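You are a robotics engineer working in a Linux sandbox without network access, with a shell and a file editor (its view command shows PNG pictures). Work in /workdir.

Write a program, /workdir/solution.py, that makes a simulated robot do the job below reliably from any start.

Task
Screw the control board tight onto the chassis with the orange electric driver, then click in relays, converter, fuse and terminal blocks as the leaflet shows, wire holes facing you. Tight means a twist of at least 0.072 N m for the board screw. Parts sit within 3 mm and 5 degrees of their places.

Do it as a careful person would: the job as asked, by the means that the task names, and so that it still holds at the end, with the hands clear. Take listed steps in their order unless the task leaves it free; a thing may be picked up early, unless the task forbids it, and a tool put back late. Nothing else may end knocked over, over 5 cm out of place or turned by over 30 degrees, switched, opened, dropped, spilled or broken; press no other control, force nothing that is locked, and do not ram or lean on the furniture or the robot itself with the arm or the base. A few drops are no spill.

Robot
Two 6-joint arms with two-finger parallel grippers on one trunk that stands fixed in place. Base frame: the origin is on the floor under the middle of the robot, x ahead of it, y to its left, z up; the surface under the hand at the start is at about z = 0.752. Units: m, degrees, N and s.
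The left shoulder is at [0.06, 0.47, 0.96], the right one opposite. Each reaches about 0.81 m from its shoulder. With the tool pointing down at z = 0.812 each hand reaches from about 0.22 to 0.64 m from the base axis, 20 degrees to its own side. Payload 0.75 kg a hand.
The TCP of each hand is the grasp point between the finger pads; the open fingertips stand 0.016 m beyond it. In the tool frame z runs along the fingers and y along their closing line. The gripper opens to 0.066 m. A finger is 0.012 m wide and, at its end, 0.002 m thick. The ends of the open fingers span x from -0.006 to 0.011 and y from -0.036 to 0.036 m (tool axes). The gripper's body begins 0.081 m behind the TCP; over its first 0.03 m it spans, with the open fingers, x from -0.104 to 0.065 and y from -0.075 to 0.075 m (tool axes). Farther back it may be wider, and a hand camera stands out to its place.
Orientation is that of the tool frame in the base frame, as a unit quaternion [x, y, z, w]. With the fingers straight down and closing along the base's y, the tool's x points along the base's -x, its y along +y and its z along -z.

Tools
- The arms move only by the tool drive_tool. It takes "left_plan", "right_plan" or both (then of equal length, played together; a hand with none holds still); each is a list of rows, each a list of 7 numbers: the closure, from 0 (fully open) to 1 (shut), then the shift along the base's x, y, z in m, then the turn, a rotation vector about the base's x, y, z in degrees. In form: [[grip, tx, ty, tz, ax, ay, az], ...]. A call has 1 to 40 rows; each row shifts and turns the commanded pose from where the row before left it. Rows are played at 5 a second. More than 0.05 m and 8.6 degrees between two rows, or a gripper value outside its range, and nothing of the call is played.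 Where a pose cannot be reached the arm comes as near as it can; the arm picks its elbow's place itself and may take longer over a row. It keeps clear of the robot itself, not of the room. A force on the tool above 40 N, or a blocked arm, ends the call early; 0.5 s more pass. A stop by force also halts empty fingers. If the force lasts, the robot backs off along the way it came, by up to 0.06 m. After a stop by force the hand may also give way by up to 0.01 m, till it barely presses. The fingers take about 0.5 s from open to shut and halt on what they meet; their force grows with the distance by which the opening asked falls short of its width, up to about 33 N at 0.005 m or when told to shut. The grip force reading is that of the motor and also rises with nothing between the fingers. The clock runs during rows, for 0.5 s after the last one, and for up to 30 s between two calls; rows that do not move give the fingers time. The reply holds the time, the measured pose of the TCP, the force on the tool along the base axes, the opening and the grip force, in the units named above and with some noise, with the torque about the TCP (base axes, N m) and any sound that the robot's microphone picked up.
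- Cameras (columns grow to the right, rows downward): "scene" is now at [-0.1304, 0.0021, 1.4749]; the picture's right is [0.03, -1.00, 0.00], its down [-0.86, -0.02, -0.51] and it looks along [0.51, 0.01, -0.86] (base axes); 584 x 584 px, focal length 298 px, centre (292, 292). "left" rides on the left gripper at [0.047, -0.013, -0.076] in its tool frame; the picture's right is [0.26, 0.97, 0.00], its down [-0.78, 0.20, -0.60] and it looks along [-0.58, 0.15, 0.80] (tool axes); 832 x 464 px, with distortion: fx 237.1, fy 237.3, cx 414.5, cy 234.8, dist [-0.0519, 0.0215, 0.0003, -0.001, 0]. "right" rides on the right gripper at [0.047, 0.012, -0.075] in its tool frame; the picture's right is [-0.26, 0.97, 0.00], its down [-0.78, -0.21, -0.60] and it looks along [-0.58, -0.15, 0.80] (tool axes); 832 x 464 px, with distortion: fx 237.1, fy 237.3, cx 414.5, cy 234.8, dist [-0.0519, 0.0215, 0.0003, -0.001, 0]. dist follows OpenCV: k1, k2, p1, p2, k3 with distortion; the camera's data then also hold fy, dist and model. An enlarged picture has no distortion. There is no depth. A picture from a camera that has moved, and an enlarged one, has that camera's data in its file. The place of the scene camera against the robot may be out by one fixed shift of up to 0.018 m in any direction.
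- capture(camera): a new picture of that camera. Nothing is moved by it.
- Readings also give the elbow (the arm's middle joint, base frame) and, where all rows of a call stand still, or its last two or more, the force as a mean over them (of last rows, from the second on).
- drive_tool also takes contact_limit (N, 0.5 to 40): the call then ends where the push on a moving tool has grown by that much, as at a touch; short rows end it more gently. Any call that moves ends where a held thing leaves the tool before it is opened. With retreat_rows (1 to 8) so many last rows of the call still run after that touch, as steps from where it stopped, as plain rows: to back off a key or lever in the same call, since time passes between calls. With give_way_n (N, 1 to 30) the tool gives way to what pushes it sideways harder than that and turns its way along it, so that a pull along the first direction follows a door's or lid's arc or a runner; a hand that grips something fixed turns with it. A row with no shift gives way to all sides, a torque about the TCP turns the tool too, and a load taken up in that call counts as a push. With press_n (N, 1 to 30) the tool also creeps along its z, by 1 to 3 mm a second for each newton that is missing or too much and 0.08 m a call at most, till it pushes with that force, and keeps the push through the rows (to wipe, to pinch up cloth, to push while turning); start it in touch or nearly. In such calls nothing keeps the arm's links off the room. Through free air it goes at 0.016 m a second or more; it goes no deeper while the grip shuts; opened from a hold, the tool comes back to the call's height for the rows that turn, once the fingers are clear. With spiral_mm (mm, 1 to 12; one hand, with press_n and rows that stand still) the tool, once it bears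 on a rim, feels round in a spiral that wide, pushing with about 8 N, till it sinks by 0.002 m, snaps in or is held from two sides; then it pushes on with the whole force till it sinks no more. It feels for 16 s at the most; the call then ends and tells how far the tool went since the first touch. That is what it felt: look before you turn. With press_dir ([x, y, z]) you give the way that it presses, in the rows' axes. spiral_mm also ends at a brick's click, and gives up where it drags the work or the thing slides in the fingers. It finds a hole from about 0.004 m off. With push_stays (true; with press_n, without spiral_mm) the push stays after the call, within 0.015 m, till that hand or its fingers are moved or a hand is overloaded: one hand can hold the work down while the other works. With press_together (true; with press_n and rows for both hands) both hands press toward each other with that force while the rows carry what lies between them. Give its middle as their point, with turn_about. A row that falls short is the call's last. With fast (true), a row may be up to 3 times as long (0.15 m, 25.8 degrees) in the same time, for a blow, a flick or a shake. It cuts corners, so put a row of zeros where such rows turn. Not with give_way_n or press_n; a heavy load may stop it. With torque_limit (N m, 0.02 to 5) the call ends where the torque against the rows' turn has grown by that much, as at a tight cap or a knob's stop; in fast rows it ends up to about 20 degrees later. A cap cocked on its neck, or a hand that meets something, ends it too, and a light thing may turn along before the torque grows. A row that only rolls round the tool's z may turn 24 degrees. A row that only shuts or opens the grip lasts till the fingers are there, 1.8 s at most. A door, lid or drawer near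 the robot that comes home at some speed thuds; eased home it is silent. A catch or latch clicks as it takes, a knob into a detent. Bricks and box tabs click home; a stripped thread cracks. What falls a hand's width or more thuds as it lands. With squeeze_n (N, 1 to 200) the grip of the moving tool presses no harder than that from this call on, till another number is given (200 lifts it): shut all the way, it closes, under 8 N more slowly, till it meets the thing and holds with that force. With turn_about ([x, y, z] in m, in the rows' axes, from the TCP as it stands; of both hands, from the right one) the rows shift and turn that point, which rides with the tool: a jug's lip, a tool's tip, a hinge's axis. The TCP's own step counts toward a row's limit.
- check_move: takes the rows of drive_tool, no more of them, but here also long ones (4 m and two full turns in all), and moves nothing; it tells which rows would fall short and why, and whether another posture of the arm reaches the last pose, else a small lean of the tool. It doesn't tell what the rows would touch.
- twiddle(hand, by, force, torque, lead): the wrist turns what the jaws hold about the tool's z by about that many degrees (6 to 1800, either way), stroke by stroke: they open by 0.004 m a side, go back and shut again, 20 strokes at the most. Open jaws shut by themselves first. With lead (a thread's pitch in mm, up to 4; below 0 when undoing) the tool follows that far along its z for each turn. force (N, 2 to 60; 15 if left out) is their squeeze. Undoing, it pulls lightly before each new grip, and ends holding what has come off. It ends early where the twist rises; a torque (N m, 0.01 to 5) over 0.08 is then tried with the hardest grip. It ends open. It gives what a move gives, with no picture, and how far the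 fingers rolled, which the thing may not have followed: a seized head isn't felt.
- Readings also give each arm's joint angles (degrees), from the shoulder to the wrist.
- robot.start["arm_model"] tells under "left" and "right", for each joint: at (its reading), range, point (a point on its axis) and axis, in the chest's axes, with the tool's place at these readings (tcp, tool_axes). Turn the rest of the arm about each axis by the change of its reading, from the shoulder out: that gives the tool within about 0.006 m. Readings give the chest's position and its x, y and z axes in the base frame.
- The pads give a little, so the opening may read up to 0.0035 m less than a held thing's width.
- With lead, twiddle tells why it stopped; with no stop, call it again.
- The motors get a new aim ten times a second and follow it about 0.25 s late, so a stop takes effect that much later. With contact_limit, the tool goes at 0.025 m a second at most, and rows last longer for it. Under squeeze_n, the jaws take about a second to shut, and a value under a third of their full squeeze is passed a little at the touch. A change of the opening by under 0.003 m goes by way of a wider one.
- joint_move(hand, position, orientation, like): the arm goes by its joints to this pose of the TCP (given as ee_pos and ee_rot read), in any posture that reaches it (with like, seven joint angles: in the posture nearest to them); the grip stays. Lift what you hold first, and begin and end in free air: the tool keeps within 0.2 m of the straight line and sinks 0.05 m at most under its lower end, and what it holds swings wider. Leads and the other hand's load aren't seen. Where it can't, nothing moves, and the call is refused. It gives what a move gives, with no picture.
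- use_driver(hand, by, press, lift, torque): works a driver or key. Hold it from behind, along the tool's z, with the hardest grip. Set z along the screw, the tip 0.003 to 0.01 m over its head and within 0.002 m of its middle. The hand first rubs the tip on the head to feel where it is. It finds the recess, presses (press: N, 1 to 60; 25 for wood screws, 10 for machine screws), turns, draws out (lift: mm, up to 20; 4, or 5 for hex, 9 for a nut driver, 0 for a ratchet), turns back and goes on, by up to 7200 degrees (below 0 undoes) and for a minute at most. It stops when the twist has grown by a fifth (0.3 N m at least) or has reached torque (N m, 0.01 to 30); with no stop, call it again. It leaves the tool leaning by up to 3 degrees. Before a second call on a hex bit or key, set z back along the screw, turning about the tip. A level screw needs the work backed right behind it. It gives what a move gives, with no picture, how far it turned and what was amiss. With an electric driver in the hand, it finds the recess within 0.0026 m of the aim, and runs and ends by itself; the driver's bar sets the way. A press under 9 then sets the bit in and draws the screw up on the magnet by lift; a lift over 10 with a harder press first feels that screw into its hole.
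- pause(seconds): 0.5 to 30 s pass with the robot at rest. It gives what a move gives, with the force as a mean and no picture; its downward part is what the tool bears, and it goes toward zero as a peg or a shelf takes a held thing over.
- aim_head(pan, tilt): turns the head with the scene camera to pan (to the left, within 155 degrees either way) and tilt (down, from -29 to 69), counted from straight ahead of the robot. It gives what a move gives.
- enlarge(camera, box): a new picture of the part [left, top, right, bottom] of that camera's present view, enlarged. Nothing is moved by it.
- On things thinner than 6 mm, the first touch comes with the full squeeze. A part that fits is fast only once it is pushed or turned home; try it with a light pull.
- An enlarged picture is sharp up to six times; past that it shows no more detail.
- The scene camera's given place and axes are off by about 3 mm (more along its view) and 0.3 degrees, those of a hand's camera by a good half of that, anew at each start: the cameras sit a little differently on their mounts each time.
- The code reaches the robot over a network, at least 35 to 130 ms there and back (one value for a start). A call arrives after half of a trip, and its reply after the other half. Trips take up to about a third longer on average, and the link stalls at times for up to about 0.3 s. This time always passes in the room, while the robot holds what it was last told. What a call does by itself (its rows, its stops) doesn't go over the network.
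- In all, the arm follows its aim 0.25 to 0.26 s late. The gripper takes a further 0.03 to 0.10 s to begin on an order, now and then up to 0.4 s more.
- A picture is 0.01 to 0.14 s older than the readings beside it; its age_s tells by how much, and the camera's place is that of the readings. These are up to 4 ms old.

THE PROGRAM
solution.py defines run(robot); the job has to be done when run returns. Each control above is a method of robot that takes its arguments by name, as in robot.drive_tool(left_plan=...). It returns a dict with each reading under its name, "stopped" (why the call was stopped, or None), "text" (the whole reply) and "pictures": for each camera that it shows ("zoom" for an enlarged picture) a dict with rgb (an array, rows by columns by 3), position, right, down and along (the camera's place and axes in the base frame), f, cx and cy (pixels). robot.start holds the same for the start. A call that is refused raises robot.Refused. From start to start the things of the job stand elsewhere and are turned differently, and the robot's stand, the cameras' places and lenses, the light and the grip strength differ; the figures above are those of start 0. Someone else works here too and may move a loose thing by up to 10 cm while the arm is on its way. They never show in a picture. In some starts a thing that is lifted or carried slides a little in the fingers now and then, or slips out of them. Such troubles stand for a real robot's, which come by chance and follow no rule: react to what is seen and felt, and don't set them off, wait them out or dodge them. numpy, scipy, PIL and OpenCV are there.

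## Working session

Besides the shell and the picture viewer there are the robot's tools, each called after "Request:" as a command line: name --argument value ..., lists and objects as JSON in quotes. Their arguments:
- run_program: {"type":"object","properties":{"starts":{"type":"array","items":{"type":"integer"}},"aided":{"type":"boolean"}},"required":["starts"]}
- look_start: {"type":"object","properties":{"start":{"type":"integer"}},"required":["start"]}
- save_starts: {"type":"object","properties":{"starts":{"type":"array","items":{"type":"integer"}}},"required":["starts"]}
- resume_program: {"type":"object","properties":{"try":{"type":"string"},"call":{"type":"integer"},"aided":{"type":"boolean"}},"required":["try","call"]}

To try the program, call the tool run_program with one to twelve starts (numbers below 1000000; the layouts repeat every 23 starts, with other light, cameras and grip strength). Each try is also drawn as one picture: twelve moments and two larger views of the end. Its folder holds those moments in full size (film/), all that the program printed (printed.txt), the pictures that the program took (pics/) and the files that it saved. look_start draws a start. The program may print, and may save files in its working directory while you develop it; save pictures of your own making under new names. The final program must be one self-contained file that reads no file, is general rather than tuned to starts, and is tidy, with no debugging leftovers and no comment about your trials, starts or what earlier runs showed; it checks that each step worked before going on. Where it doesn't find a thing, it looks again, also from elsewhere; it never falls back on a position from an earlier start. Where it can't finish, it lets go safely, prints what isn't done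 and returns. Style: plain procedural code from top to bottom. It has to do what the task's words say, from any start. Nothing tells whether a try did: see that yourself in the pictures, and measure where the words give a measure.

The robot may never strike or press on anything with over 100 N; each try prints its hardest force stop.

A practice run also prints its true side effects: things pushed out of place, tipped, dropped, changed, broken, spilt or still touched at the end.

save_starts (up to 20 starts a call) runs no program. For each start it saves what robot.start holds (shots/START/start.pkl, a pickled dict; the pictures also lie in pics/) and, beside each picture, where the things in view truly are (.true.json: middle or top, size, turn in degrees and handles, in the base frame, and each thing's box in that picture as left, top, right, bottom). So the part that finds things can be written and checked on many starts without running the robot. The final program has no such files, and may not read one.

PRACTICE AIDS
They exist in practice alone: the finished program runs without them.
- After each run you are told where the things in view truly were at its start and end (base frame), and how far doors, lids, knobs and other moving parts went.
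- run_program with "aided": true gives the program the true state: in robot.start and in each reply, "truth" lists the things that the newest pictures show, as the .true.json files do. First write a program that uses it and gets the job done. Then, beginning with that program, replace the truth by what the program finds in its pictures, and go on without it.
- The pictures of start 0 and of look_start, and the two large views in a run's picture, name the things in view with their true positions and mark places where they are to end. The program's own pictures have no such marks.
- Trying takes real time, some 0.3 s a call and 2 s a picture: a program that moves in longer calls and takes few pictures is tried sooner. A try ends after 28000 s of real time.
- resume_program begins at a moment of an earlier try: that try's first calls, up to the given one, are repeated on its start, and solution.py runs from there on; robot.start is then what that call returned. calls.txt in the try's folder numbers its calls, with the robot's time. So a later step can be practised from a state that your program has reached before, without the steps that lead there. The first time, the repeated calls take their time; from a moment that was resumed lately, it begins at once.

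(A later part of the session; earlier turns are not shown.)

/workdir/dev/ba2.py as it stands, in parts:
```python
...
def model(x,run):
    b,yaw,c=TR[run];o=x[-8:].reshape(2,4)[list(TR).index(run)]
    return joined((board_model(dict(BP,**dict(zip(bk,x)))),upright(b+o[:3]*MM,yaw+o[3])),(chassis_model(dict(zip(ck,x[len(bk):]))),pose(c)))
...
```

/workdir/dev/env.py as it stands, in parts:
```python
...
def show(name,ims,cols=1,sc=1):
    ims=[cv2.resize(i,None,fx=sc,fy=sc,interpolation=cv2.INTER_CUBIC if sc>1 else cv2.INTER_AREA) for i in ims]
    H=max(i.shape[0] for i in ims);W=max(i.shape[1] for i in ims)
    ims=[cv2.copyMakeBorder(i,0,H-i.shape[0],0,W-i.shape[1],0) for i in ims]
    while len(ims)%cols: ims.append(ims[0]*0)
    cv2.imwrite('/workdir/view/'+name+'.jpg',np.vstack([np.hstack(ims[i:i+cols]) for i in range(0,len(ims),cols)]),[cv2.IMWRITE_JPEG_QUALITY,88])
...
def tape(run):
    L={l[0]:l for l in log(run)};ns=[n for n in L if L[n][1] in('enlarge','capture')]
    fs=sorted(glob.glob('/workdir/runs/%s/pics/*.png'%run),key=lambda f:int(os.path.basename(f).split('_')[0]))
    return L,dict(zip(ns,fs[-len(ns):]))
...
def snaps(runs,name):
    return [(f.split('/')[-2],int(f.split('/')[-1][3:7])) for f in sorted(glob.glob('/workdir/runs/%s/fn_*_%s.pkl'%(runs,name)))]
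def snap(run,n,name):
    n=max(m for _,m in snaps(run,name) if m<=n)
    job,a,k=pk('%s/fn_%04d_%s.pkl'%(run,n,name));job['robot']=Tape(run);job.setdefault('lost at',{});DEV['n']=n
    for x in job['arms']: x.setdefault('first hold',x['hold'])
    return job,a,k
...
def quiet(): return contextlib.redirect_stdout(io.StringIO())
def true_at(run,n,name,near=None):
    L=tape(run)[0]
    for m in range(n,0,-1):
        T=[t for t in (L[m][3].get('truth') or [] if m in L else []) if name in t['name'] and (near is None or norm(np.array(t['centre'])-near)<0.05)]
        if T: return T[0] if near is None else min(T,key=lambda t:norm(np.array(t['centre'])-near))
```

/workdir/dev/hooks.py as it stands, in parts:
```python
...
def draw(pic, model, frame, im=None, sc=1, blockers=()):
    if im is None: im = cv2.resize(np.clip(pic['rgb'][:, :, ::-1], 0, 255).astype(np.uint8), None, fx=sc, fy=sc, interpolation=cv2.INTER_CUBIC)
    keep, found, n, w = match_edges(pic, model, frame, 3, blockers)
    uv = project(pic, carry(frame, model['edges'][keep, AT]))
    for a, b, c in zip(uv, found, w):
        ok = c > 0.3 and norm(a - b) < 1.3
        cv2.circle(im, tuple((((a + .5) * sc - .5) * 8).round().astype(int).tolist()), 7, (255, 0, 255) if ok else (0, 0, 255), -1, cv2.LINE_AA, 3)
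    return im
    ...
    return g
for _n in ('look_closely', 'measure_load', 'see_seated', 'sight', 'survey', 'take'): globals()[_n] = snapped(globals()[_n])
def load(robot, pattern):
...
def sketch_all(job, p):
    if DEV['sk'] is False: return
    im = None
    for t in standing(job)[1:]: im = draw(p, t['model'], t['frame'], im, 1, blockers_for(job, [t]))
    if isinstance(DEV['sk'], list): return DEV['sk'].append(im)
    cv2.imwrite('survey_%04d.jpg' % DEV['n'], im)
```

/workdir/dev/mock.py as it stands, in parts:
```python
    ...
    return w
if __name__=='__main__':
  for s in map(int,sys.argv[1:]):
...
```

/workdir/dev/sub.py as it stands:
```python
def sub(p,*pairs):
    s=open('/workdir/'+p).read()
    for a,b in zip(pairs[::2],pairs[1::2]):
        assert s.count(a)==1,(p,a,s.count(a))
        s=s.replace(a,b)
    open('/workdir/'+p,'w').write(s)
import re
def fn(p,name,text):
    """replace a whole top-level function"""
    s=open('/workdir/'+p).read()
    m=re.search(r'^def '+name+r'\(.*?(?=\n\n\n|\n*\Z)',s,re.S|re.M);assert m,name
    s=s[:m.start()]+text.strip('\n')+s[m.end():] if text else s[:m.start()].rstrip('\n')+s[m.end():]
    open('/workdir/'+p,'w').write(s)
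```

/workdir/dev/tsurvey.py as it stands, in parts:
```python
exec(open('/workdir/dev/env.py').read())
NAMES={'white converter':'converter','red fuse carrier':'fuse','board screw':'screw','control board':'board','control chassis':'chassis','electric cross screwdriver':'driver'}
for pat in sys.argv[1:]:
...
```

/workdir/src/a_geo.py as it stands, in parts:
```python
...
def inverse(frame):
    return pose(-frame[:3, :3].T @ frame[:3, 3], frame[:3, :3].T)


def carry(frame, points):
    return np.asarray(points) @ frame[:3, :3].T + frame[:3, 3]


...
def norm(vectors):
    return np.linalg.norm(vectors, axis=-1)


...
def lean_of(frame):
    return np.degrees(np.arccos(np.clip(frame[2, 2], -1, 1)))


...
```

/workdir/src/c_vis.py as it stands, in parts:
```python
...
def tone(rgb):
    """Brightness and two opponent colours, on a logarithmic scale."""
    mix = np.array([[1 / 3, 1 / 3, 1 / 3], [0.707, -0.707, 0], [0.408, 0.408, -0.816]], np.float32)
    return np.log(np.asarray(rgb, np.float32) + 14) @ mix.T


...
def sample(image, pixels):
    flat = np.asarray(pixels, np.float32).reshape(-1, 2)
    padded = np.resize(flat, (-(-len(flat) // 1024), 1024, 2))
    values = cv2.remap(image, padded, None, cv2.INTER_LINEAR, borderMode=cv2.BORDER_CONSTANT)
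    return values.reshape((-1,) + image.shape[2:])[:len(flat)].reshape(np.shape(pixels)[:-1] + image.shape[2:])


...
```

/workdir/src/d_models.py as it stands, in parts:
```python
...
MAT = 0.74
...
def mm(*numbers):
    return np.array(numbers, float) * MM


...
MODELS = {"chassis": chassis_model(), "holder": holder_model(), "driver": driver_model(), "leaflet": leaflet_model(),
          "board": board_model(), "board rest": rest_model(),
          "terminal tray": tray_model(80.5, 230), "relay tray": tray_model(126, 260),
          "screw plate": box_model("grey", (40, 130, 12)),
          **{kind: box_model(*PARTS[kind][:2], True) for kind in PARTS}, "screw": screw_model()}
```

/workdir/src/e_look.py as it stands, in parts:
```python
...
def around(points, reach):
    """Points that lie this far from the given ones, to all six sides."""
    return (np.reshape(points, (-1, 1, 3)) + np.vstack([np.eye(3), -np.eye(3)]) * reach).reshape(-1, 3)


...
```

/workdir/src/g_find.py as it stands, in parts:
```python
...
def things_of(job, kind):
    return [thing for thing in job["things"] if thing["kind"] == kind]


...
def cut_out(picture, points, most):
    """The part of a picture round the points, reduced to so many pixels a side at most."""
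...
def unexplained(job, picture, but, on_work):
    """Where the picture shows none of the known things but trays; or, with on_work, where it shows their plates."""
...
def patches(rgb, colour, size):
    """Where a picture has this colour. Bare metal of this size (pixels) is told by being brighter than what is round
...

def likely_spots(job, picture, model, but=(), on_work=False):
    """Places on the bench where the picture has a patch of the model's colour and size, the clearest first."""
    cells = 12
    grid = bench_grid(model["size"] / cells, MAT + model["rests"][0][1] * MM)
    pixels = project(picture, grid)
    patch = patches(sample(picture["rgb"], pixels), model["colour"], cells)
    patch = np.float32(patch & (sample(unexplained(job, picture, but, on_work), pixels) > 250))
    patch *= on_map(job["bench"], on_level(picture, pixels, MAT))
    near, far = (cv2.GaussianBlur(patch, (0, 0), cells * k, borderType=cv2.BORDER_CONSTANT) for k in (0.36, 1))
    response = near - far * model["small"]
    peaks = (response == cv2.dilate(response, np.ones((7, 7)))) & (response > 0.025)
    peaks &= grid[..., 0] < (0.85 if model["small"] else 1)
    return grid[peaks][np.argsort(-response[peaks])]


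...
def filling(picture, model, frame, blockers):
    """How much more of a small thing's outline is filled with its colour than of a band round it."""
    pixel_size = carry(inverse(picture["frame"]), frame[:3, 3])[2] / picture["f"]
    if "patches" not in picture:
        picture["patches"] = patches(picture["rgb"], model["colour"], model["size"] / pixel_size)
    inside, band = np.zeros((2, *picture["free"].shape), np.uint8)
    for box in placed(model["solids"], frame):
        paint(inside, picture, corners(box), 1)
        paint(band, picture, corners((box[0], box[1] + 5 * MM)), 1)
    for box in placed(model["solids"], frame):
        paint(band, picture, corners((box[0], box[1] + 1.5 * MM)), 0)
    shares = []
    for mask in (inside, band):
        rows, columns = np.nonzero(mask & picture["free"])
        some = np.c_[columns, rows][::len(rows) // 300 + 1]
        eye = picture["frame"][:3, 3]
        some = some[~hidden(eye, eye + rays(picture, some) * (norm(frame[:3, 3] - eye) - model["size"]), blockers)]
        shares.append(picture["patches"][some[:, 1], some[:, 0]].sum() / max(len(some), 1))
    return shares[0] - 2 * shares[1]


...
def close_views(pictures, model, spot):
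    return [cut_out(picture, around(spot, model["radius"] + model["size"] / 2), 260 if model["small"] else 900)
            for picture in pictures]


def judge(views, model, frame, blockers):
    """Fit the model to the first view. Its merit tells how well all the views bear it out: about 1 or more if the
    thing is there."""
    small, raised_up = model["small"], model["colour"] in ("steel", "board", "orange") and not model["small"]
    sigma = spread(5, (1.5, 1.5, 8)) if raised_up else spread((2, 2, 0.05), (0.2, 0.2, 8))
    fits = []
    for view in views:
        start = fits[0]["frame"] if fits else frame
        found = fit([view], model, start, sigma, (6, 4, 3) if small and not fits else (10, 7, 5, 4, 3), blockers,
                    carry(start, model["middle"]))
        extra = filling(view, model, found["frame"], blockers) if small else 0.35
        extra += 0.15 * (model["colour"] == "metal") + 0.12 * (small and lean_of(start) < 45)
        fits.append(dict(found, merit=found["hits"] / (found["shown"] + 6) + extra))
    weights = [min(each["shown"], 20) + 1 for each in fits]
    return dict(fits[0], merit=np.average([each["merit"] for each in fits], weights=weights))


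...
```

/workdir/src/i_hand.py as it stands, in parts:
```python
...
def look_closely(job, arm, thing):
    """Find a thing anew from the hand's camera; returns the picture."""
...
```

View /workdir/view/a.jpg

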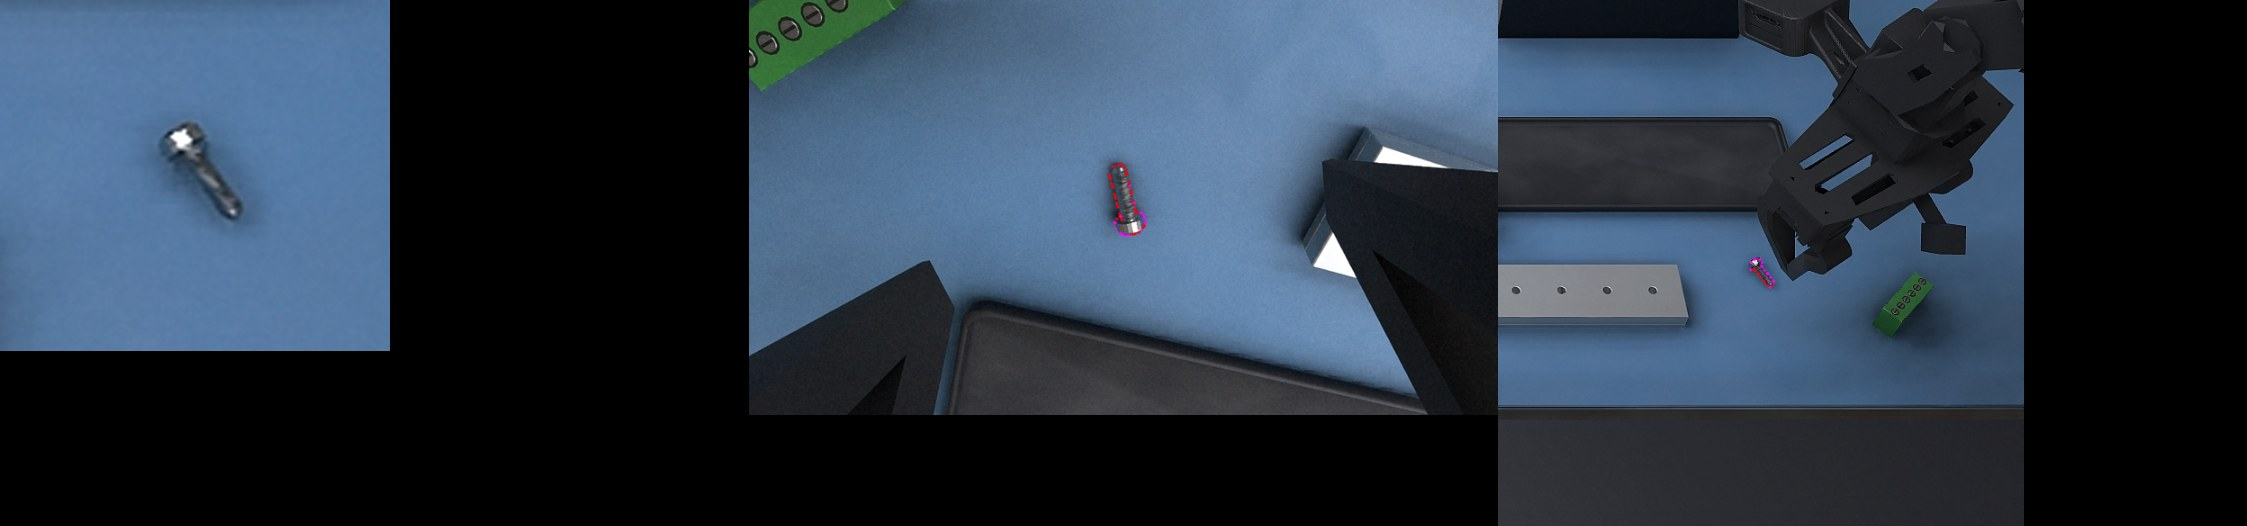

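```bash
cd /workdir && sed -n '1,/^def search/p' src/c_vis.py; sed -n '/^def screw_model/,/^def /p' src/d_models.py
```

```text
# ------------------------------------------------------------------ fitting edge models to pictures
# An edge model is an array with one row for each sample point on an edge of a thing.

AT, ALONG, INWARD, FACE_A, FACE_B, TONE = (slice(i, i + 3) for i in range(0, 18, 3))
LIGHT, CREASE, SPAN = 18, 19, 20
POLISHED, THREADED = 0, -1      # in the column LIGHT, for bare metal


def tone(rgb):
    """Brightness and two opponent colours, on a logarithmic scale."""
    mix = np.array([[1 / 3, 1 / 3, 1 / 3], [0.707, -0.707, 0], [0.408, 0.408, -0.816]], np.float32)
    return np.log(np.asarray(rgb, np.float32) + 14) @ mix.T


def edge_rows(points, along, inward, face_a, face_b, colour, length, crease=0):
    rows = np.zeros((len(points), 21))
    rows[:, AT], rows[:, ALONG], rows[:, INWARD] = points, along, inward
    rows[:, FACE_A], rows[:, FACE_B] = face_a, face_b
    rows[:, TONE], rows[:, LIGHT] = tone(COLOURS[colour][0]), COLOURS[colour][1]
    rows[:, CREASE], rows[:, SPAN] = crease, length / max(len(points), 1)
    return rows


def line_edge(start, end, inward, face_a, face_b, colour, count, crease=0):
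    start, end = np.asarray(start, float), np.asarray(end, float)
    points = start + np.outer((np.arange(count) + 0.75) / (count + 0.5), end - start)
    return edge_rows(points, unit(end - start), inward, face_a, face_b, colour, norm(end - start), crease)


def rectangle_edges(centre, size, colour, count, inside=1, axes=(X, Y, Z)):
    """A flat rectangle of that colour; with inside -1, a window in that colour."""
    rows = []
    for i in (0, 1):
        for side in (-1, 1):
            middle, half = centre + side * axes[i] * size[i] / 2, axes[1 - i] * size[1 - i] / 2
            rows.append(line_edge(middle - half, middle + half, -side * inside * axes[i],
                                  axes[2], axes[2], colour, count))
    return np.vstack(rows)


def circle_edges(centre, radius, colour, count, inside=1):
    angles = np.arange(count) * 2 * np.pi / count
    outward = np.c_[np.cos(angles), np.sin(angles), np.zeros(count)]
    return edge_rows(centre + radius * outward, np.cross(Z, outward), -inside * outward, Z, Z, colour,
                     2 * np.pi * radius)


def box_edges(foot, size, colour, count, crease=0):
    """The twelve edges of a box that stands with the middle of its bottom at foot."""
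    axes, rows = np.eye(3), []
    for i, j, k in ((0, 1, 2), (1, 2, 0), (2, 0, 1)):
        for a in (-1, 1):
            for b in (-1, 1):
                middle = foot + (Z * size[2] + a * axes[i] * size[i] + b * axes[j] * size[j]) / 2
                half = axes[k] * size[k] / 2
                rows.append(line_edge(middle - half, middle + half, -a * axes[i] - b * axes[j], a * axes[i],
                                      b * axes[j], colour, np.resize(count, 3)[k], crease))
    return np.vstack(rows)


def turned_edges(profile, colour, count, flat=0.0, sides=24):
    """The outline of a body turned from (radius, height) pairs; flat draws it out to a rounded square."""
    angles = (np.arange(2 * sides) + 1) * np.pi / sides
    around = np.c_[np.cos(angles), np.sin(angles), 0 * angles]
    outward, before, after = around[::2], np.roll(around[1::2], 1, 0), around[1::2]
    profile = np.asarray(profile) * MM
    slopes = unit(np.diff(profile, axis=0))
    rings = [np.sign(outward) * flat + outward * r + Z * z for r, z in profile]
    rows = []
    for i, (dr, dz) in enumerate(slopes):
        normal = outward * dz - Z * dr
        length = norm(profile[i + 1] - profile[i])
        steps = round(count * length / np.ptp(profile[:, 1])) if abs(dz) > 0.1 else 0
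        for share in (np.arange(steps) + 0.5) / max(steps, 1):
            rows.append(edge_rows(rings[i] * (1 - share) + rings[i + 1] * share, outward * dr + Z * dz, -normal,
                                  before * dz - Z * dr, after * dz - Z * dr, colour, sides * length / steps))
        if i:
            below = outward * slopes[i - 1, 1] - Z * slopes[i - 1, 0]
            rows.append(edge_rows(rings[i], np.cross(Z, outward), -normal - below, normal, below, colour,
                                  2 * np.pi * profile[i, 0]))
            for way in (X, Y, -X, -Y) if flat else ():
                a, b = way * dz - Z * dr, way * slopes[i - 1, 1] - Z * slopes[i - 1, 0]
                middle, half = way * (flat + profile[i, 0]) + Z * profile[i, 1], np.cross(Z, way) * flat
                rows.append(line_edge(middle - half, middle + half, -a - b, a, b, colour, count // 3))
    return np.vstack(rows)


def moved_edges(edges, frame):
    edges = edges.copy()
    edges[:, AT] = carry(frame, edges[:, AT])
    for columns in (ALONG, INWARD, FACE_A, FACE_B):
        edges[:, columns] = edges[:, columns] @ frame[:3, :3].T
    return edges


def solid(foot, size, frame=None):
    """A box as its centre frame and half sizes; foot is the middle of its bottom."""
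    centre = pose(np.asarray(foot, float) + Z * size[2] / 2)
    return (centre if frame is None else frame @ centre), np.asarray(size, float) / 2


def placed(solids, frame):
    return [(frame @ centre, half) for centre, half in solids]


def project(picture, points):
    local = (np.asarray(points) - picture["frame"][:3, 3]) @ picture["frame"][:3, :3]
    return local[..., :2] / np.maximum(local[..., 2:], 1e-3) * picture["f"] + picture["centre"]


def rays(picture, pixels):
    flat = (np.asarray(pixels, float) - picture["centre"]) / picture["f"]
    return unit(np.concatenate([flat, np.ones_like(flat[..., :1])], -1) @ picture["frame"][:3, :3].T)


def on_level(picture, pixels, height):
    """Where the pixels' rays meet a level plane."""
    eye, way = picture["frame"][:3, 3], rays(picture, pixels)
    return eye + way * ((height - eye[2]) / np.minimum(way[..., 2:], -1e-3))


def sample(image, pixels):
    flat = np.asarray(pixels, np.float32).reshape(-1, 2)
    padded = np.resize(flat, (-(-len(flat) // 1024), 1024, 2))
    values = cv2.remap(image, padded, None, cv2.INTER_LINEAR, borderMode=cv2.BORDER_CONSTANT)
    return values.reshape((-1,) + image.shape[2:])[:len(flat)].reshape(np.shape(pixels)[:-1] + image.shape[2:])


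def packed(solids):
    return np.reshape([centre for centre, _ in solids], (-1, 4, 4)), np.reshape([half for _, half in solids], (-1, 3))


def hidden(eye, points, solids):
    """Which points have one of the solids between them and the eye."""
    if not len(points):
        return np.zeros(0, bool)
    centres, halves = packed(solids)
    middle = points.mean(0)
    near = norm(np.cross(centres[:, :3, 3] - middle, unit(eye - middle))) < norm(halves) + norm(points - middle).max()
    centres, halves = centres[near], halves[near, None]
    start = (points - centres[:, None, :3, 3]) @ centres[:, :3, :3]
    way = (eye - points) @ centres[:, :3, :3] + 1e-12
    a, b = (-halves - start) / way, (halves - start) / way
    enter = np.maximum(np.minimum(a, b).max(-1), 0)
    return ((np.minimum(np.maximum(a, b).min(-1), 1) - enter) * norm(way) > 0.3 * MM).any(0)


def visible_edges(picture, model, frame, blockers=()):
    """The model's samples that the picture shows, their outward normals in it, and which are creases."""
    edges, eye = model["edges"], picture["frame"][:3, 3]
    view = unit(carry(inverse(frame), eye) - edges[:, AT])
    a, b = (view * edges[:, FACE_A]).sum(1), (view * edges[:, FACE_B]).sum(1)
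    flat = (edges[:, FACE_A] == edges[:, FACE_B]).all(1)
    crease = ~flat & (np.minimum(a, b) > 0.2) & (edges[:, CREASE] > 0)
    points = carry(frame, edges[:, AT])
    pixels = project(picture, points)
    along = (project(picture, carry(frame, edges[:, AT] + 1e-4 * edges[:, ALONG])) - pixels) / 1e-4
    apart = np.arange(len(edges)) * 0.618 % 1 < norm(along) * edges[:, SPAN] / 3.5
    facing = np.where(flat, a > 0.15, crease | (a * b < 0))
    keep = np.flatnonzero(facing & apart & (sample(picture["free"], pixels) > 250))
    keep = keep[~hidden(eye, points[keep], placed(model.get("solids", []), frame) + list(blockers))]
    edges, pixels, along = edges[keep], pixels[keep], unit(along[keep])
    inward = project(picture, carry(frame, edges[:, AT] + 1e-4 * edges[:, INWARD])) - pixels
    normals = along[:, ::-1] * [1, -1]
    return keep, normals * -np.sign((normals * inward).sum(1))[:, None], crease[keep]


def edge_strength(edges, inner, outer, backdrop):
    """How much nearer to an edge's own colour its inner side is than its outer side. Bare metal has no colour of its
    own: there it counts how much more the inner side stands out from the backdrop, and on a thread that it is grey."""
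    light = edges[..., LIGHT]
    scale = np.stack([light, 1 + 0 * light, 1 + 0 * light], -1)
    coloured = norm((outer - edges[..., TONE]) * scale) - norm((inner - edges[..., TONE]) * scale)
    grey = np.where(light == THREADED, 0.58 - 2 * norm(inner[..., 1:]), np.inf)
    return np.where(light > 0, coloured, np.minimum(norm(inner - backdrop) - norm(outer - backdrop), grey))


def match_edges(picture, model, frame, reach, blockers=()):
    """For each visible sample, the nearest fitting edge within reach (pixels) along its normal."""
    keep, normals, crease = visible_edges(picture, model, frame, blockers)
    if not len(keep):
        return keep, np.zeros((0, 2)), normals, np.zeros(0)
    edges = model["edges"][keep]
    pixels = project(picture, carry(frame, edges[:, AT]))
    steps = np.arange(-reach - 4, reach + 4.1)
    line = pixels[:, None] + steps[:, None] * normals[:, None]
    sideways = normals[:, None, ::-1] * [1.2, -1.2]
    profile = sample(picture["rgb"], np.stack([line - sideways, line, line + sideways])).mean(0)
    tones = tone(profile)
    inner, outer = tones[:, 2:-6], tones[:, 6:-2]
    shade = np.abs(inner - outer)[..., 0] * np.exp(-(norm((outer - inner)[..., 1:]) / 0.3) ** 2)
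    strength = np.where(crease[:, None], shade, edge_strength(edges[:, None], inner, outer, tones[:, -1:]))
    slope = norm(profile[:, 2:] - profile[:, :-2])
    peak = (slope[:, 3:-3] >= slope[:, 2:-4]) & (slope[:, 3:-3] >= slope[:, 4:-2])
    score = np.tanh(strength / 0.35) * peak * np.exp(-0.5 * (steps[4:-4] / reach) ** 2)
    best, row = score.argmax(1), np.arange(len(keep))
    window = slope[row[:, None], best[:, None] + np.arange(1, 6)]
    window = np.clip(np.minimum(window, window[:, 2:3]) - 0.4 * window[:, 2:3], 1e-9, None)
    offset = steps[4:-4][best] + window @ np.arange(-2, 3) / window.sum(1)
    weight = np.clip((score[row, best] - 0.12) / 0.25, 0, 1)
    return keep, pixels + offset[:, None] * normals, normals, weight


def fit(pictures, model, frame, sigma, reaches=(10, 6, 4, 3), blockers=(), centre=None, prior=None):
    """Refine a thing's frame in one or more pictures; sigma tells how far it may lie from the prior."""
    prior = frame if prior is None else prior
    centre = prior[:3, 3] if centre is None else centre
    information = np.diag(sigma ** -2.0)
    for reach in reaches:
        matches = [match_edges(picture, model, frame, reach, blockers) for picture in pictures]
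        weight = np.concatenate([match[3] for match in matches])
        for cut in (reach, reach / 2, reach / 4):
            rows, misses = [], []
            for picture, (keep, found, normals, _) in zip(pictures, matches):
                points = carry(frame, model["edges"][keep, AT])
                local = carry(inverse(picture["frame"]), points)
                pull = np.c_[normals, -(normals * local[:, :2]).sum(1) / local[:, 2]] * picture["f"] / local[:, 2:]
                pull = pull @ picture["frame"][:3, :3].T
                rows.append(np.c_[pull, np.cross(points - centre, pull)])
                misses.append(((found - project(picture, points)) * normals).sum(1))
            rows, miss = np.vstack(rows), np.concatenate(misses)
            trust = weight / (1 + (miss / cut) ** 2) ** 2 / max(1, cut) ** 2
            total = rows.T @ (rows * trust[:, None]) + information
            pull = rows.T @ (trust * miss) - information @ twist_between(prior, frame, centre)
            frame = nudged(frame, np.linalg.solve(total, pull), centre)
    hits = int(((np.abs(miss) < 1.3) & (weight > 0.3)).sum())
    share = hits / max(len(miss), 1)
    return {"frame": frame, "hits": hits, "shown": len(miss), "share": share, "score": hits * share,
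            "covariance": np.linalg.inv(total)}


def rank_frames(picture, model, frames, blur, blockers=()):
    """A coarse score for each of many frames that all show the thing much as the first does."""
    keep, normals, crease = visible_edges(picture, model, frames[0], blockers)
    some = np.flatnonzero(~crease)[::max(1, len(keep) // 250)]
    if not len(some):
        return np.zeros(len(frames))
    edges, normals, frames = model["edges"][keep[some]], normals[some], np.asarray(frames)
    if ("soft", blur) not in picture:
        picture["soft", blur] = cv2.GaussianBlur(tone(picture["rgb"]), (0, 0), blur * 0.6)
    pixels = project(picture, edges[:, AT] @ frames[:, :3, :3].transpose(0, 2, 1) + frames[:, None, :3, 3])
    sides = [sample(picture["soft", blur], pixels + side * blur * normals) for side in (-1, 1, 2.5)]
    free = sample(picture["free"], pixels) > 250
    return (np.tanh(edge_strength(edges, *sides) / 0.35) * free).mean(1)


def search(pictures, model, frame, sigma, blockers=(), centre=None, tries=3):
def screw_model():
    """The tip is the origin."""
    profile = [(0, 0), (2.1, 0), (2.45, 0.5), (2.45, 16), (4.5, 16), (4.5, 18.5), (3.2, 20), (0, 20)]
    solids = [solid(0 * Z, mm(3.4, 3.4, 16)), solid(mm(0, 0, 16), mm(6.4, 6.4, 3))]
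    edges = turned_edges(profile, "metal", 30, sides=32)
    edges[norm(edges[:, :2]) < 3 * MM, LIGHT] = THREADED
    return new_model([edges], solids, "metal", (0, 0, 12), 15, [(np.eye(3), 12, 1), (turn(Y, 82), 4, 360)])


def driver_model():
```

```bash
cd /workdir && cat dev/tsurvey.py | head -40; nproc; cat > dev/scr.py <<'E'
"""replay look_closely on screws; compare with the truth"""
exec(open('/workdir/dev/env.py').read())
from multiprocessing import Pool
def truth_near(run,n,job,p):
    c=true_at(run,n,'control chassis');off=things_of(job,'chassis')[0]['frame'][:3,3]-c['centre'];off[2]=0
    L=tape(run)[0];T=[t for m in range(n,n+3) if m in L for t in L[m][3].get('truth') or [] if t['name']=='board screw']
    if not T: return 1,None
    t=min(T,key=lambda t:norm((t['centre']+off-p)[:2]));return norm((t['centre']+off-p)[:2]),t
def one(rn):
    run,n=rn
    try:
        job,a,k=snap(run,n,'look_closely')
        if a[1]['kind']!='screw': return
        th=a[1];R=[];j0=judge
        def j(*x): r=j0(*x);R.append(r);return r
        globals()['judge']=j
        with quiet():
            try: look_closely(job,*a);F=th['frame']
            except Trouble: F=None
        globals()['judge']=j0
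        b=next((r for r in R if r['frame'] is F),None) or max(R,key=lambda r:r['merit'])
        d,t=truth_near(run,n,job,carry(b['frame'],mm(0,0,10)))
        return run,n,b['merit'],b['hits'],b['shown'],lean_of(b['frame']),d*1000,t and t['tilt']
    except Exception as e: return
if __name__=='__main__':
    S=[s for p in sys.argv[1:] for s in snaps(p,'look_closely')]
    with Pool(4) as P: R=[r for r in P.map(one,S,chunksize=12) if r]
    pickle.dump(R,open('/tmp/scr.pkl','wb'))
    st=[r[2] for r in R if r[6]<8 and r[7]<30];print('standing',len(st),np.percentile(st,[0,2,10,50]),'wrong lean',[r[:2] for r in R if r[6]<8 and r[7]<30 and r[5]>30])
    for name,sel in (('lying',[r for r in R if r[6]<8 and r[7]>=30]),('false',[r for r in R if r[6]>=8])):
        print(name,' '.join('%s/%d:%.2f(%d/%d%s)'%(r[0].replace('_start','s'),r[1],r[2],r[3],r[4],'!' if name=='lying' and (r[5]<30 or r[6]>3) else ' d%d'%r[6] if name=='false' and r[6]<40 else '') for r in sorted(sel,key=lambda r:r[2])))
E
time python3 dev/scr.py '02*' '03*'
```

```text
exec(open('/workdir/dev/env.py').read())
NAMES={'white converter':'converter','red fuse carrier':'fuse','board screw':'screw','control board':'board','control chassis':'chassis','electric cross screwdriver':'driver'}
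for pat in sys.argv[1:]:
  for run in sorted({r for r,n in snaps(pat,'survey')}):
    n=snaps(run,'survey')[0][1]
    if n>20: continue
    t0=time.time();o=io.StringIO();DEV['sk']=[]
    with contextlib.redirect_stdout(o): job,a,r=replay(run,n,'survey')
    cv2.imwrite('/workdir/view/find_%s.jpg'%run,DEV['sk'][-1])
    open('/tmp/find_%s.txt'%run,'w').write(o.getvalue())
    L=tape(run)[0]
    T=list({(t['name'],tuple(t['centre'])):t for m in L if m<45 for t in L[m][3].get('truth') or []}.values())
    out=[];E=[]
    for t in job['things'][1:]:
        if t['frame'] is None: out.append('MISSING '+t['kind']);continue
        c=[x for x in T if NAMES.get(x['name'],x['name'])==t['kind']]
        if not c: continue
        m=middle_of(t) if t['kind']!='screw' else carry(t['frame'],mm(0,0,10));x=min(c,key=lambda x:norm(x['centre']-m));E.append(((m-x['centre'])*1000,t,x))
    off=np.median([e[0] for e in E],0)*[1,1,0] if E else np.zeros(3)
    for e,t,x in E:
        e=e-off;dy=0 if t['kind']=='screw' else wrap(yaw_of(t['frame'])-x['yaw']-90,360 if 'block' in t['kind'] or t['kind']=='board' else 180)
        if t['model']['size']>.05: e[2]=0
        if norm(e)>4 or (abs(dy)>3 and not (abs(dy)>177 and t['marks'][0]<.5)) or abs(lean_of(t['frame'])-x['tilt'])>4 or (t['kind'] in PARTS and (t['marks'][1]<.5 )): out.append('%s %s yaw %.0f lean %.0f/%d %s'%(t['kind'],e.round(1),dy,lean_of(t['frame']),x['tilt'],t['marks']))
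    B=bench_grid(.004,0)[job['bench']>0]
    print(run,B.min(0)[:2],B.max(0)[:2],'%.1fs'%(time.time()-t0),off.round(1),*out,sep=' | ')
2
standing 179 [1.06 1.26 1.43 1.58] wrong lean []
lying 032s117/44:0.94(35/51!) 032s117/466:0.96(25/63) 032s126/112:1.01(29/72) 032s126/159:1.04(28/78) 028s71/172:1.08(47/78) 027s25/237:1.08(51/75) 032s102/254:1.08(22/62) 032s117/212:1.10(53/77) 031s112/95:1.11(45/77) 031s117/228:1.12(57/76) 031s117/224:1.13(48/74) 032s125/62:1.14(31/71) 031s112/91:1.16(43/83) 032s102/258:1.21(29/75) 032s125/168:1.22(36/78) 028s63/334:1.43(35/62)
false 031s102/289:0.48(10/33) 031s102/224:0.52(11/33) 032s102/231:0.53(11/38) 031s102/256:0.58(19/34) 031s102/240:0.60(0/17) 032s102/247:0.62(22/40) 031s102/174:0.63(23/38) 031s102/191:0.66(0/17) 032s117/598:0.67(5/9) 032s117/391:0.67(4/4) 032s117/561:0.74(9/35) 028s63/111:0.79(20/82) 028s63/318:0.80(24/66) 032s117/534:0.80(4/4) 032s117/307:0.83(17/44) 028s63/127:0.83(10/59) 028s63/312:0.84(23/66) 032s117/509:0.85(22/52) 028s63/296:0.86(13/44) 032s117/291:0.92(18/39) 032s125/40:0.92(11/37) 032s117/332:0.95(6/6) 028s63/260:0.97(10/37) 028s63/292:0.99(30/83) 032s117/342:1.06(26/53) 032s117/544:1.12(23/43) 032s117/608:1.14(26/62) 032s117/405:1.17(15/37) 032s117/401:1.18(25/43)
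real	0m37.495s
user	1m9.007s
sys	0m3.627s
```

```bash
cd /workdir && cp /tmp/scr.pkl dev/scr0.pkl && cat > /tmp/t.py <<'E'
exec(open('/workdir/dev/env.py').read())
R=pickle.load(open('/workdir/dev/scr0.pkl','rb'))
sel=sorted([r for r in R if r[6]<8 and r[7]>=30],key=lambda r:r[2])+sorted([r for r in R if r[6]>=8],key=lambda r:-r[2])[:12]+sorted([r for r in R if r[6]<8 and r[7]<30],key=lambda r:r[2])[:4]
ims=[]
for r in sel:
    job,a,k=snap(r[0],r[1],'look_closely');S=[]
    sketch=lambda job,p,m,f,b=():S.append((p,f))
    with quiet():
        try: look_closely(job,*a)
        except Trouble: pass
    for p,f in S:
        c=cut_out(p,around(carry(f,mm(0,0,10)),0.014),300);im=draw(c,MODELS['screw'],f,sc=190/max(c['free'].shape));ims.append(im)
show('a',ims,8)
E
python3 /tmp/t.py
```

```text
(no output)
```

View /workdir/view/a.jpg

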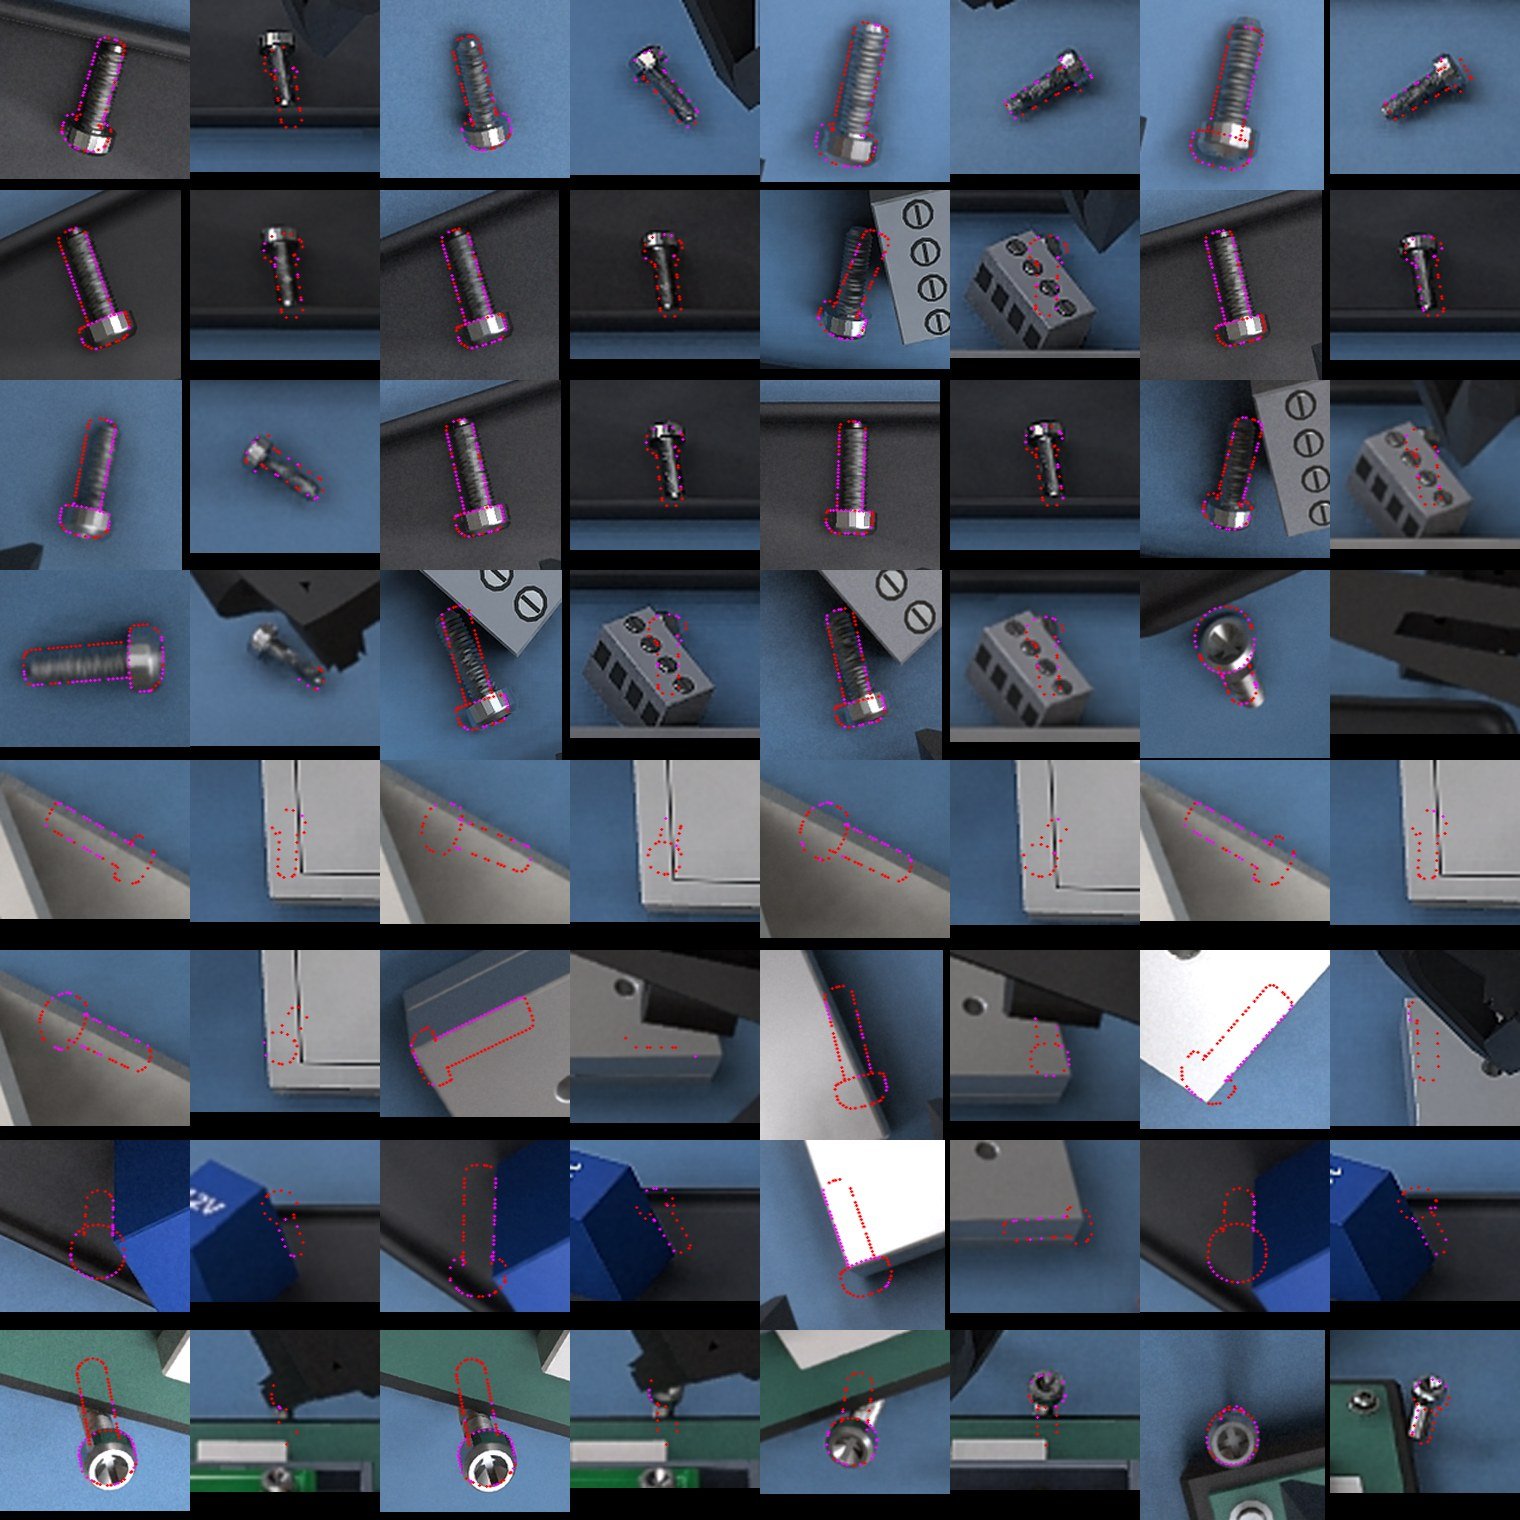

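```bash
cd /workdir && cat > /tmp/t.py <<'E'
exec(open('/workdir/dev/env.py').read())
R=pickle.load(open('/workdir/dev/scr0.pkl','rb'))
sel=sorted([r for r in R if r[6]<8 and r[7]>=30],key=lambda r:r[2])+sorted([r for r in R if r[6]>=8],key=lambda r:-r[2])[:12]+sorted([r for r in R if r[6]<8 and r[7]<30],key=lambda r:r[2])[:4]
ims=[]
def glitter(rgb,size):
    g=cv2.GaussianBlur(tone(rgb)[...,0],(0,0),0.6)
    return np.sqrt(np.maximum(cv2.cornerMinEigenVal(g,max(int(size/6),4)),0))
for r in sel:
    job,a,k=snap(r[0],r[1],'look_closely');S=[]
    sketch=lambda job,p,m,f,b=():S.append((p,f))
    with quiet():
        try: look_closely(job,*a)
        except Trouble: pass
    for p,f in S:
        v=close_views([p],MODELS['screw'],carry(f,mm(0,0,10)))[0];size=.015*v['f']/carry(inverse(v['frame']),f[:3,3])[2]
        v['rgb']=cv2.applyColorMap(np.uint8(np.clip(glitter(v['rgb'],size)/0.05*255,0,255)),cv2.COLORMAP_JET)[:,:,::-1].astype(np.float32)
        c=cut_out(v,around(carry(f,mm(0,0,10)),0.014),300);im=draw(c,MODELS['screw'],f,sc=130/max(c['free'].shape));cv2.putText(im,'%d'%size,(2,12),0,.4,(255,255,255));ims.append(im)
show('a',ims,8)
E
python3 /tmp/t.py
```

```text
(no output)
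```

View /workdir/view/a.jpg

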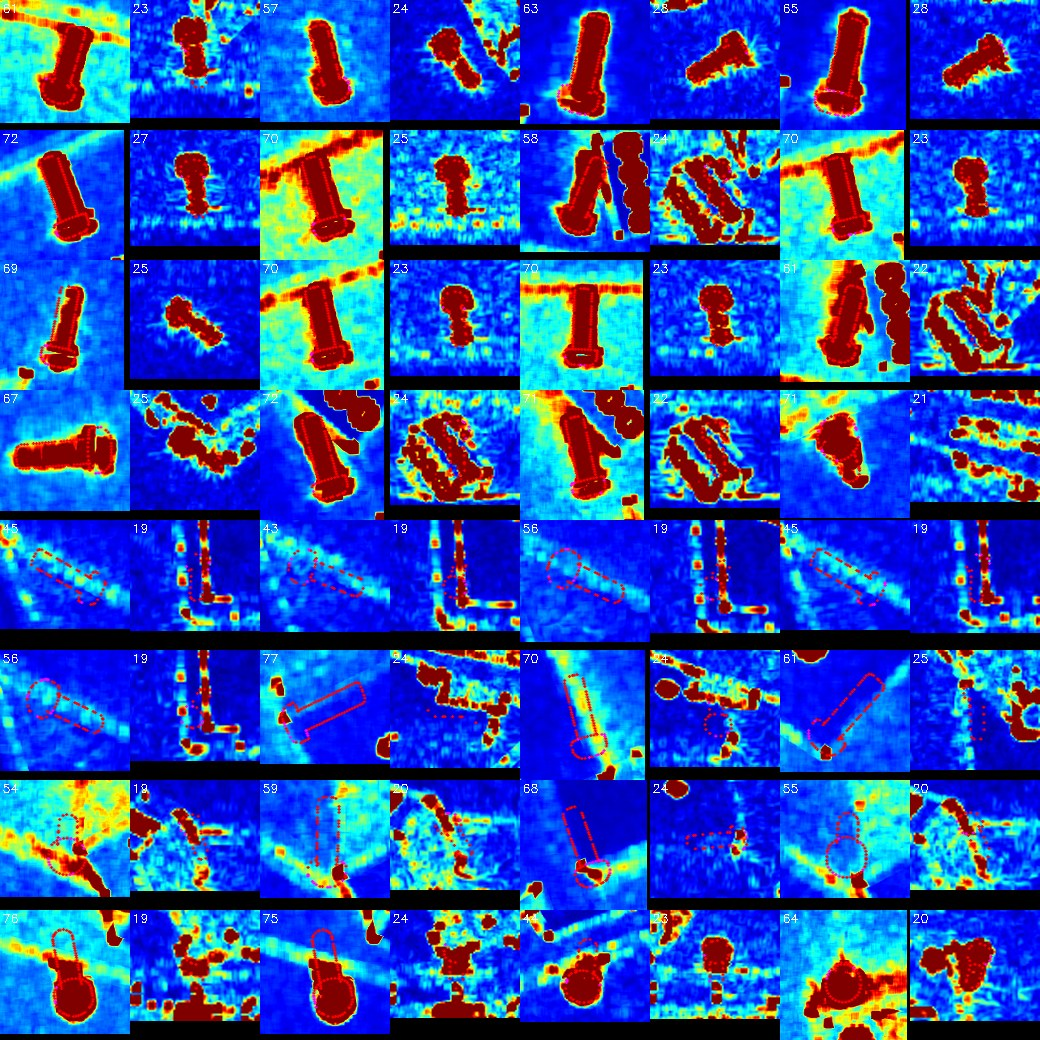

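```bash
cd /workdir && python3 - <<'E'
import sys
sys.path.insert(0,'dev')
from sub import *
sub('src/g_find.py','''def likely_spots(job''','''def glitter(picture, size):
    """Where the picture is mottled, as on the thread and the facets of a screw of this size (pixels)."""
    shades = cv2.GaussianBlur(tone(picture["rgb"])[..., 0], (0, 0), 0.6)
    return cv2.cornerMinEigenVal(shades, int(np.clip(size / 6, 4, 14))) > 0.0025


def likely_spots(job''',
'''    patch = patches(sample(picture["rgb"], pixels), model["colour"], cells)
    patch = np.float32(patch & (sample(unexplained(job, picture, but, on_work), pixels) > 250))
''','''    patch = np.float32(patches(sample(picture["rgb"], pixels), model["colour"], cells))
    if model["colour"] == "metal":
        size = 0.8 * model["size"] * picture["f"] / (picture["frame"][2, 3] - MAT)
        patch = (patch if on_work else 0.6 * patch + 0.4) * sample(np.float32(glitter(picture, size)), pixels)
    patch *= sample(unexplained(job, picture, but, on_work), pixels) > 250
''',
'''    """How much more of a small thing's outline is filled with its colour than of a band round it."""
    pixel_size = carry(inverse(picture["frame"]), frame[:3, 3])[2] / picture["f"]
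    if "patches" not in picture:
        picture["patches"] = patches(picture["rgb"], model["colour"], model["size"] / pixel_size)
''','''    """How much more of a small thing's outline is filled with its colour, or glitters, than of a band round it."""
    size = model["size"] * picture["f"] / carry(inverse(picture["frame"]), frame[:3, 3])[2]
    if "signs" not in picture:
        coloured = patches(picture["rgb"], model["colour"], size)
        mottled = glitter(picture, size) if model["colour"] == "metal" else coloured
        picture["signs"] = np.dstack([mottled, mottled & coloured])
''',
'''        shares.append(picture["patches"][some[:, 1], some[:, 0]].sum() / max(len(some), 1))
    return shares[0] - 2 * shares[1]
''','''        shares.append(picture["signs"][some[:, 1], some[:, 0]].sum(0) / max(len(some), 1))
    return np.max(shares[0] - 2 * shares[1])
''','''        extra += 0.15 * (model["colour"] == "metal") + 0.12 * (small and lean_of(start) < 45)
''','''        extra += 0.12 * (small and lean_of(start) < 45)
''')
E
time python3 dev/scr.py '02*' '03*'
```

```text
standing 179 [1.16 1.26 1.39 1.57] wrong lean []
lying 032s102/254:1.06(21/58) 032s102/258:1.11(29/75) 032s125/168:1.14(36/78) 032s125/62:1.15(31/71) 031s112/91:1.19(39/83) 028s63/334:1.27(35/62) 032s117/44:1.27(38/57!) 032s117/466:1.29(22/60) 031s112/95:1.32(45/77) 028s71/172:1.37(47/78) 032s117/212:1.37(53/77) 032s126/112:1.38(29/72) 027s25/237:1.38(51/75) 032s126/159:1.39(28/78) 031s117/224:1.39(49/75) 031s117/228:1.40(57/76)
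false 032s117/391:0.31(4/4) 031s102/289:0.33(10/33) 032s117/561:0.33(11/38) 032s117/598:0.36(5/10) 031s102/224:0.37(11/33) 032s117/534:0.39(4/4) 028s63/318:0.40(39/92) 031s102/191:0.40(0/17) 032s117/307:0.41(17/44) 032s117/332:0.42(25/71) 028s63/127:0.43(23/83) 028s63/312:0.43(23/79) 028s63/111:0.43(23/81) 028s63/292:0.43(21/78) 031s102/240:0.44(0/17) 032s117/342:0.44(25/46) 032s117/544:0.45(23/43) 032s117/608:0.46(29/54) 032s125/40:0.47(11/37) 032s102/247:0.47(22/40) 032s117/401:0.48(25/43) 032s117/405:0.49(23/40) 031s102/256:0.49(19/34) 031s102/174:0.50(23/38) 032s117/509:0.51(15/45) 032s117/291:0.54(18/39) 032s102/231:0.61(11/38) 028s63/296:0.67(12/47) 028s63/260:0.68(13/47)
real	0m35.742s
user	1m7.747s
sys	0m2.708s
```

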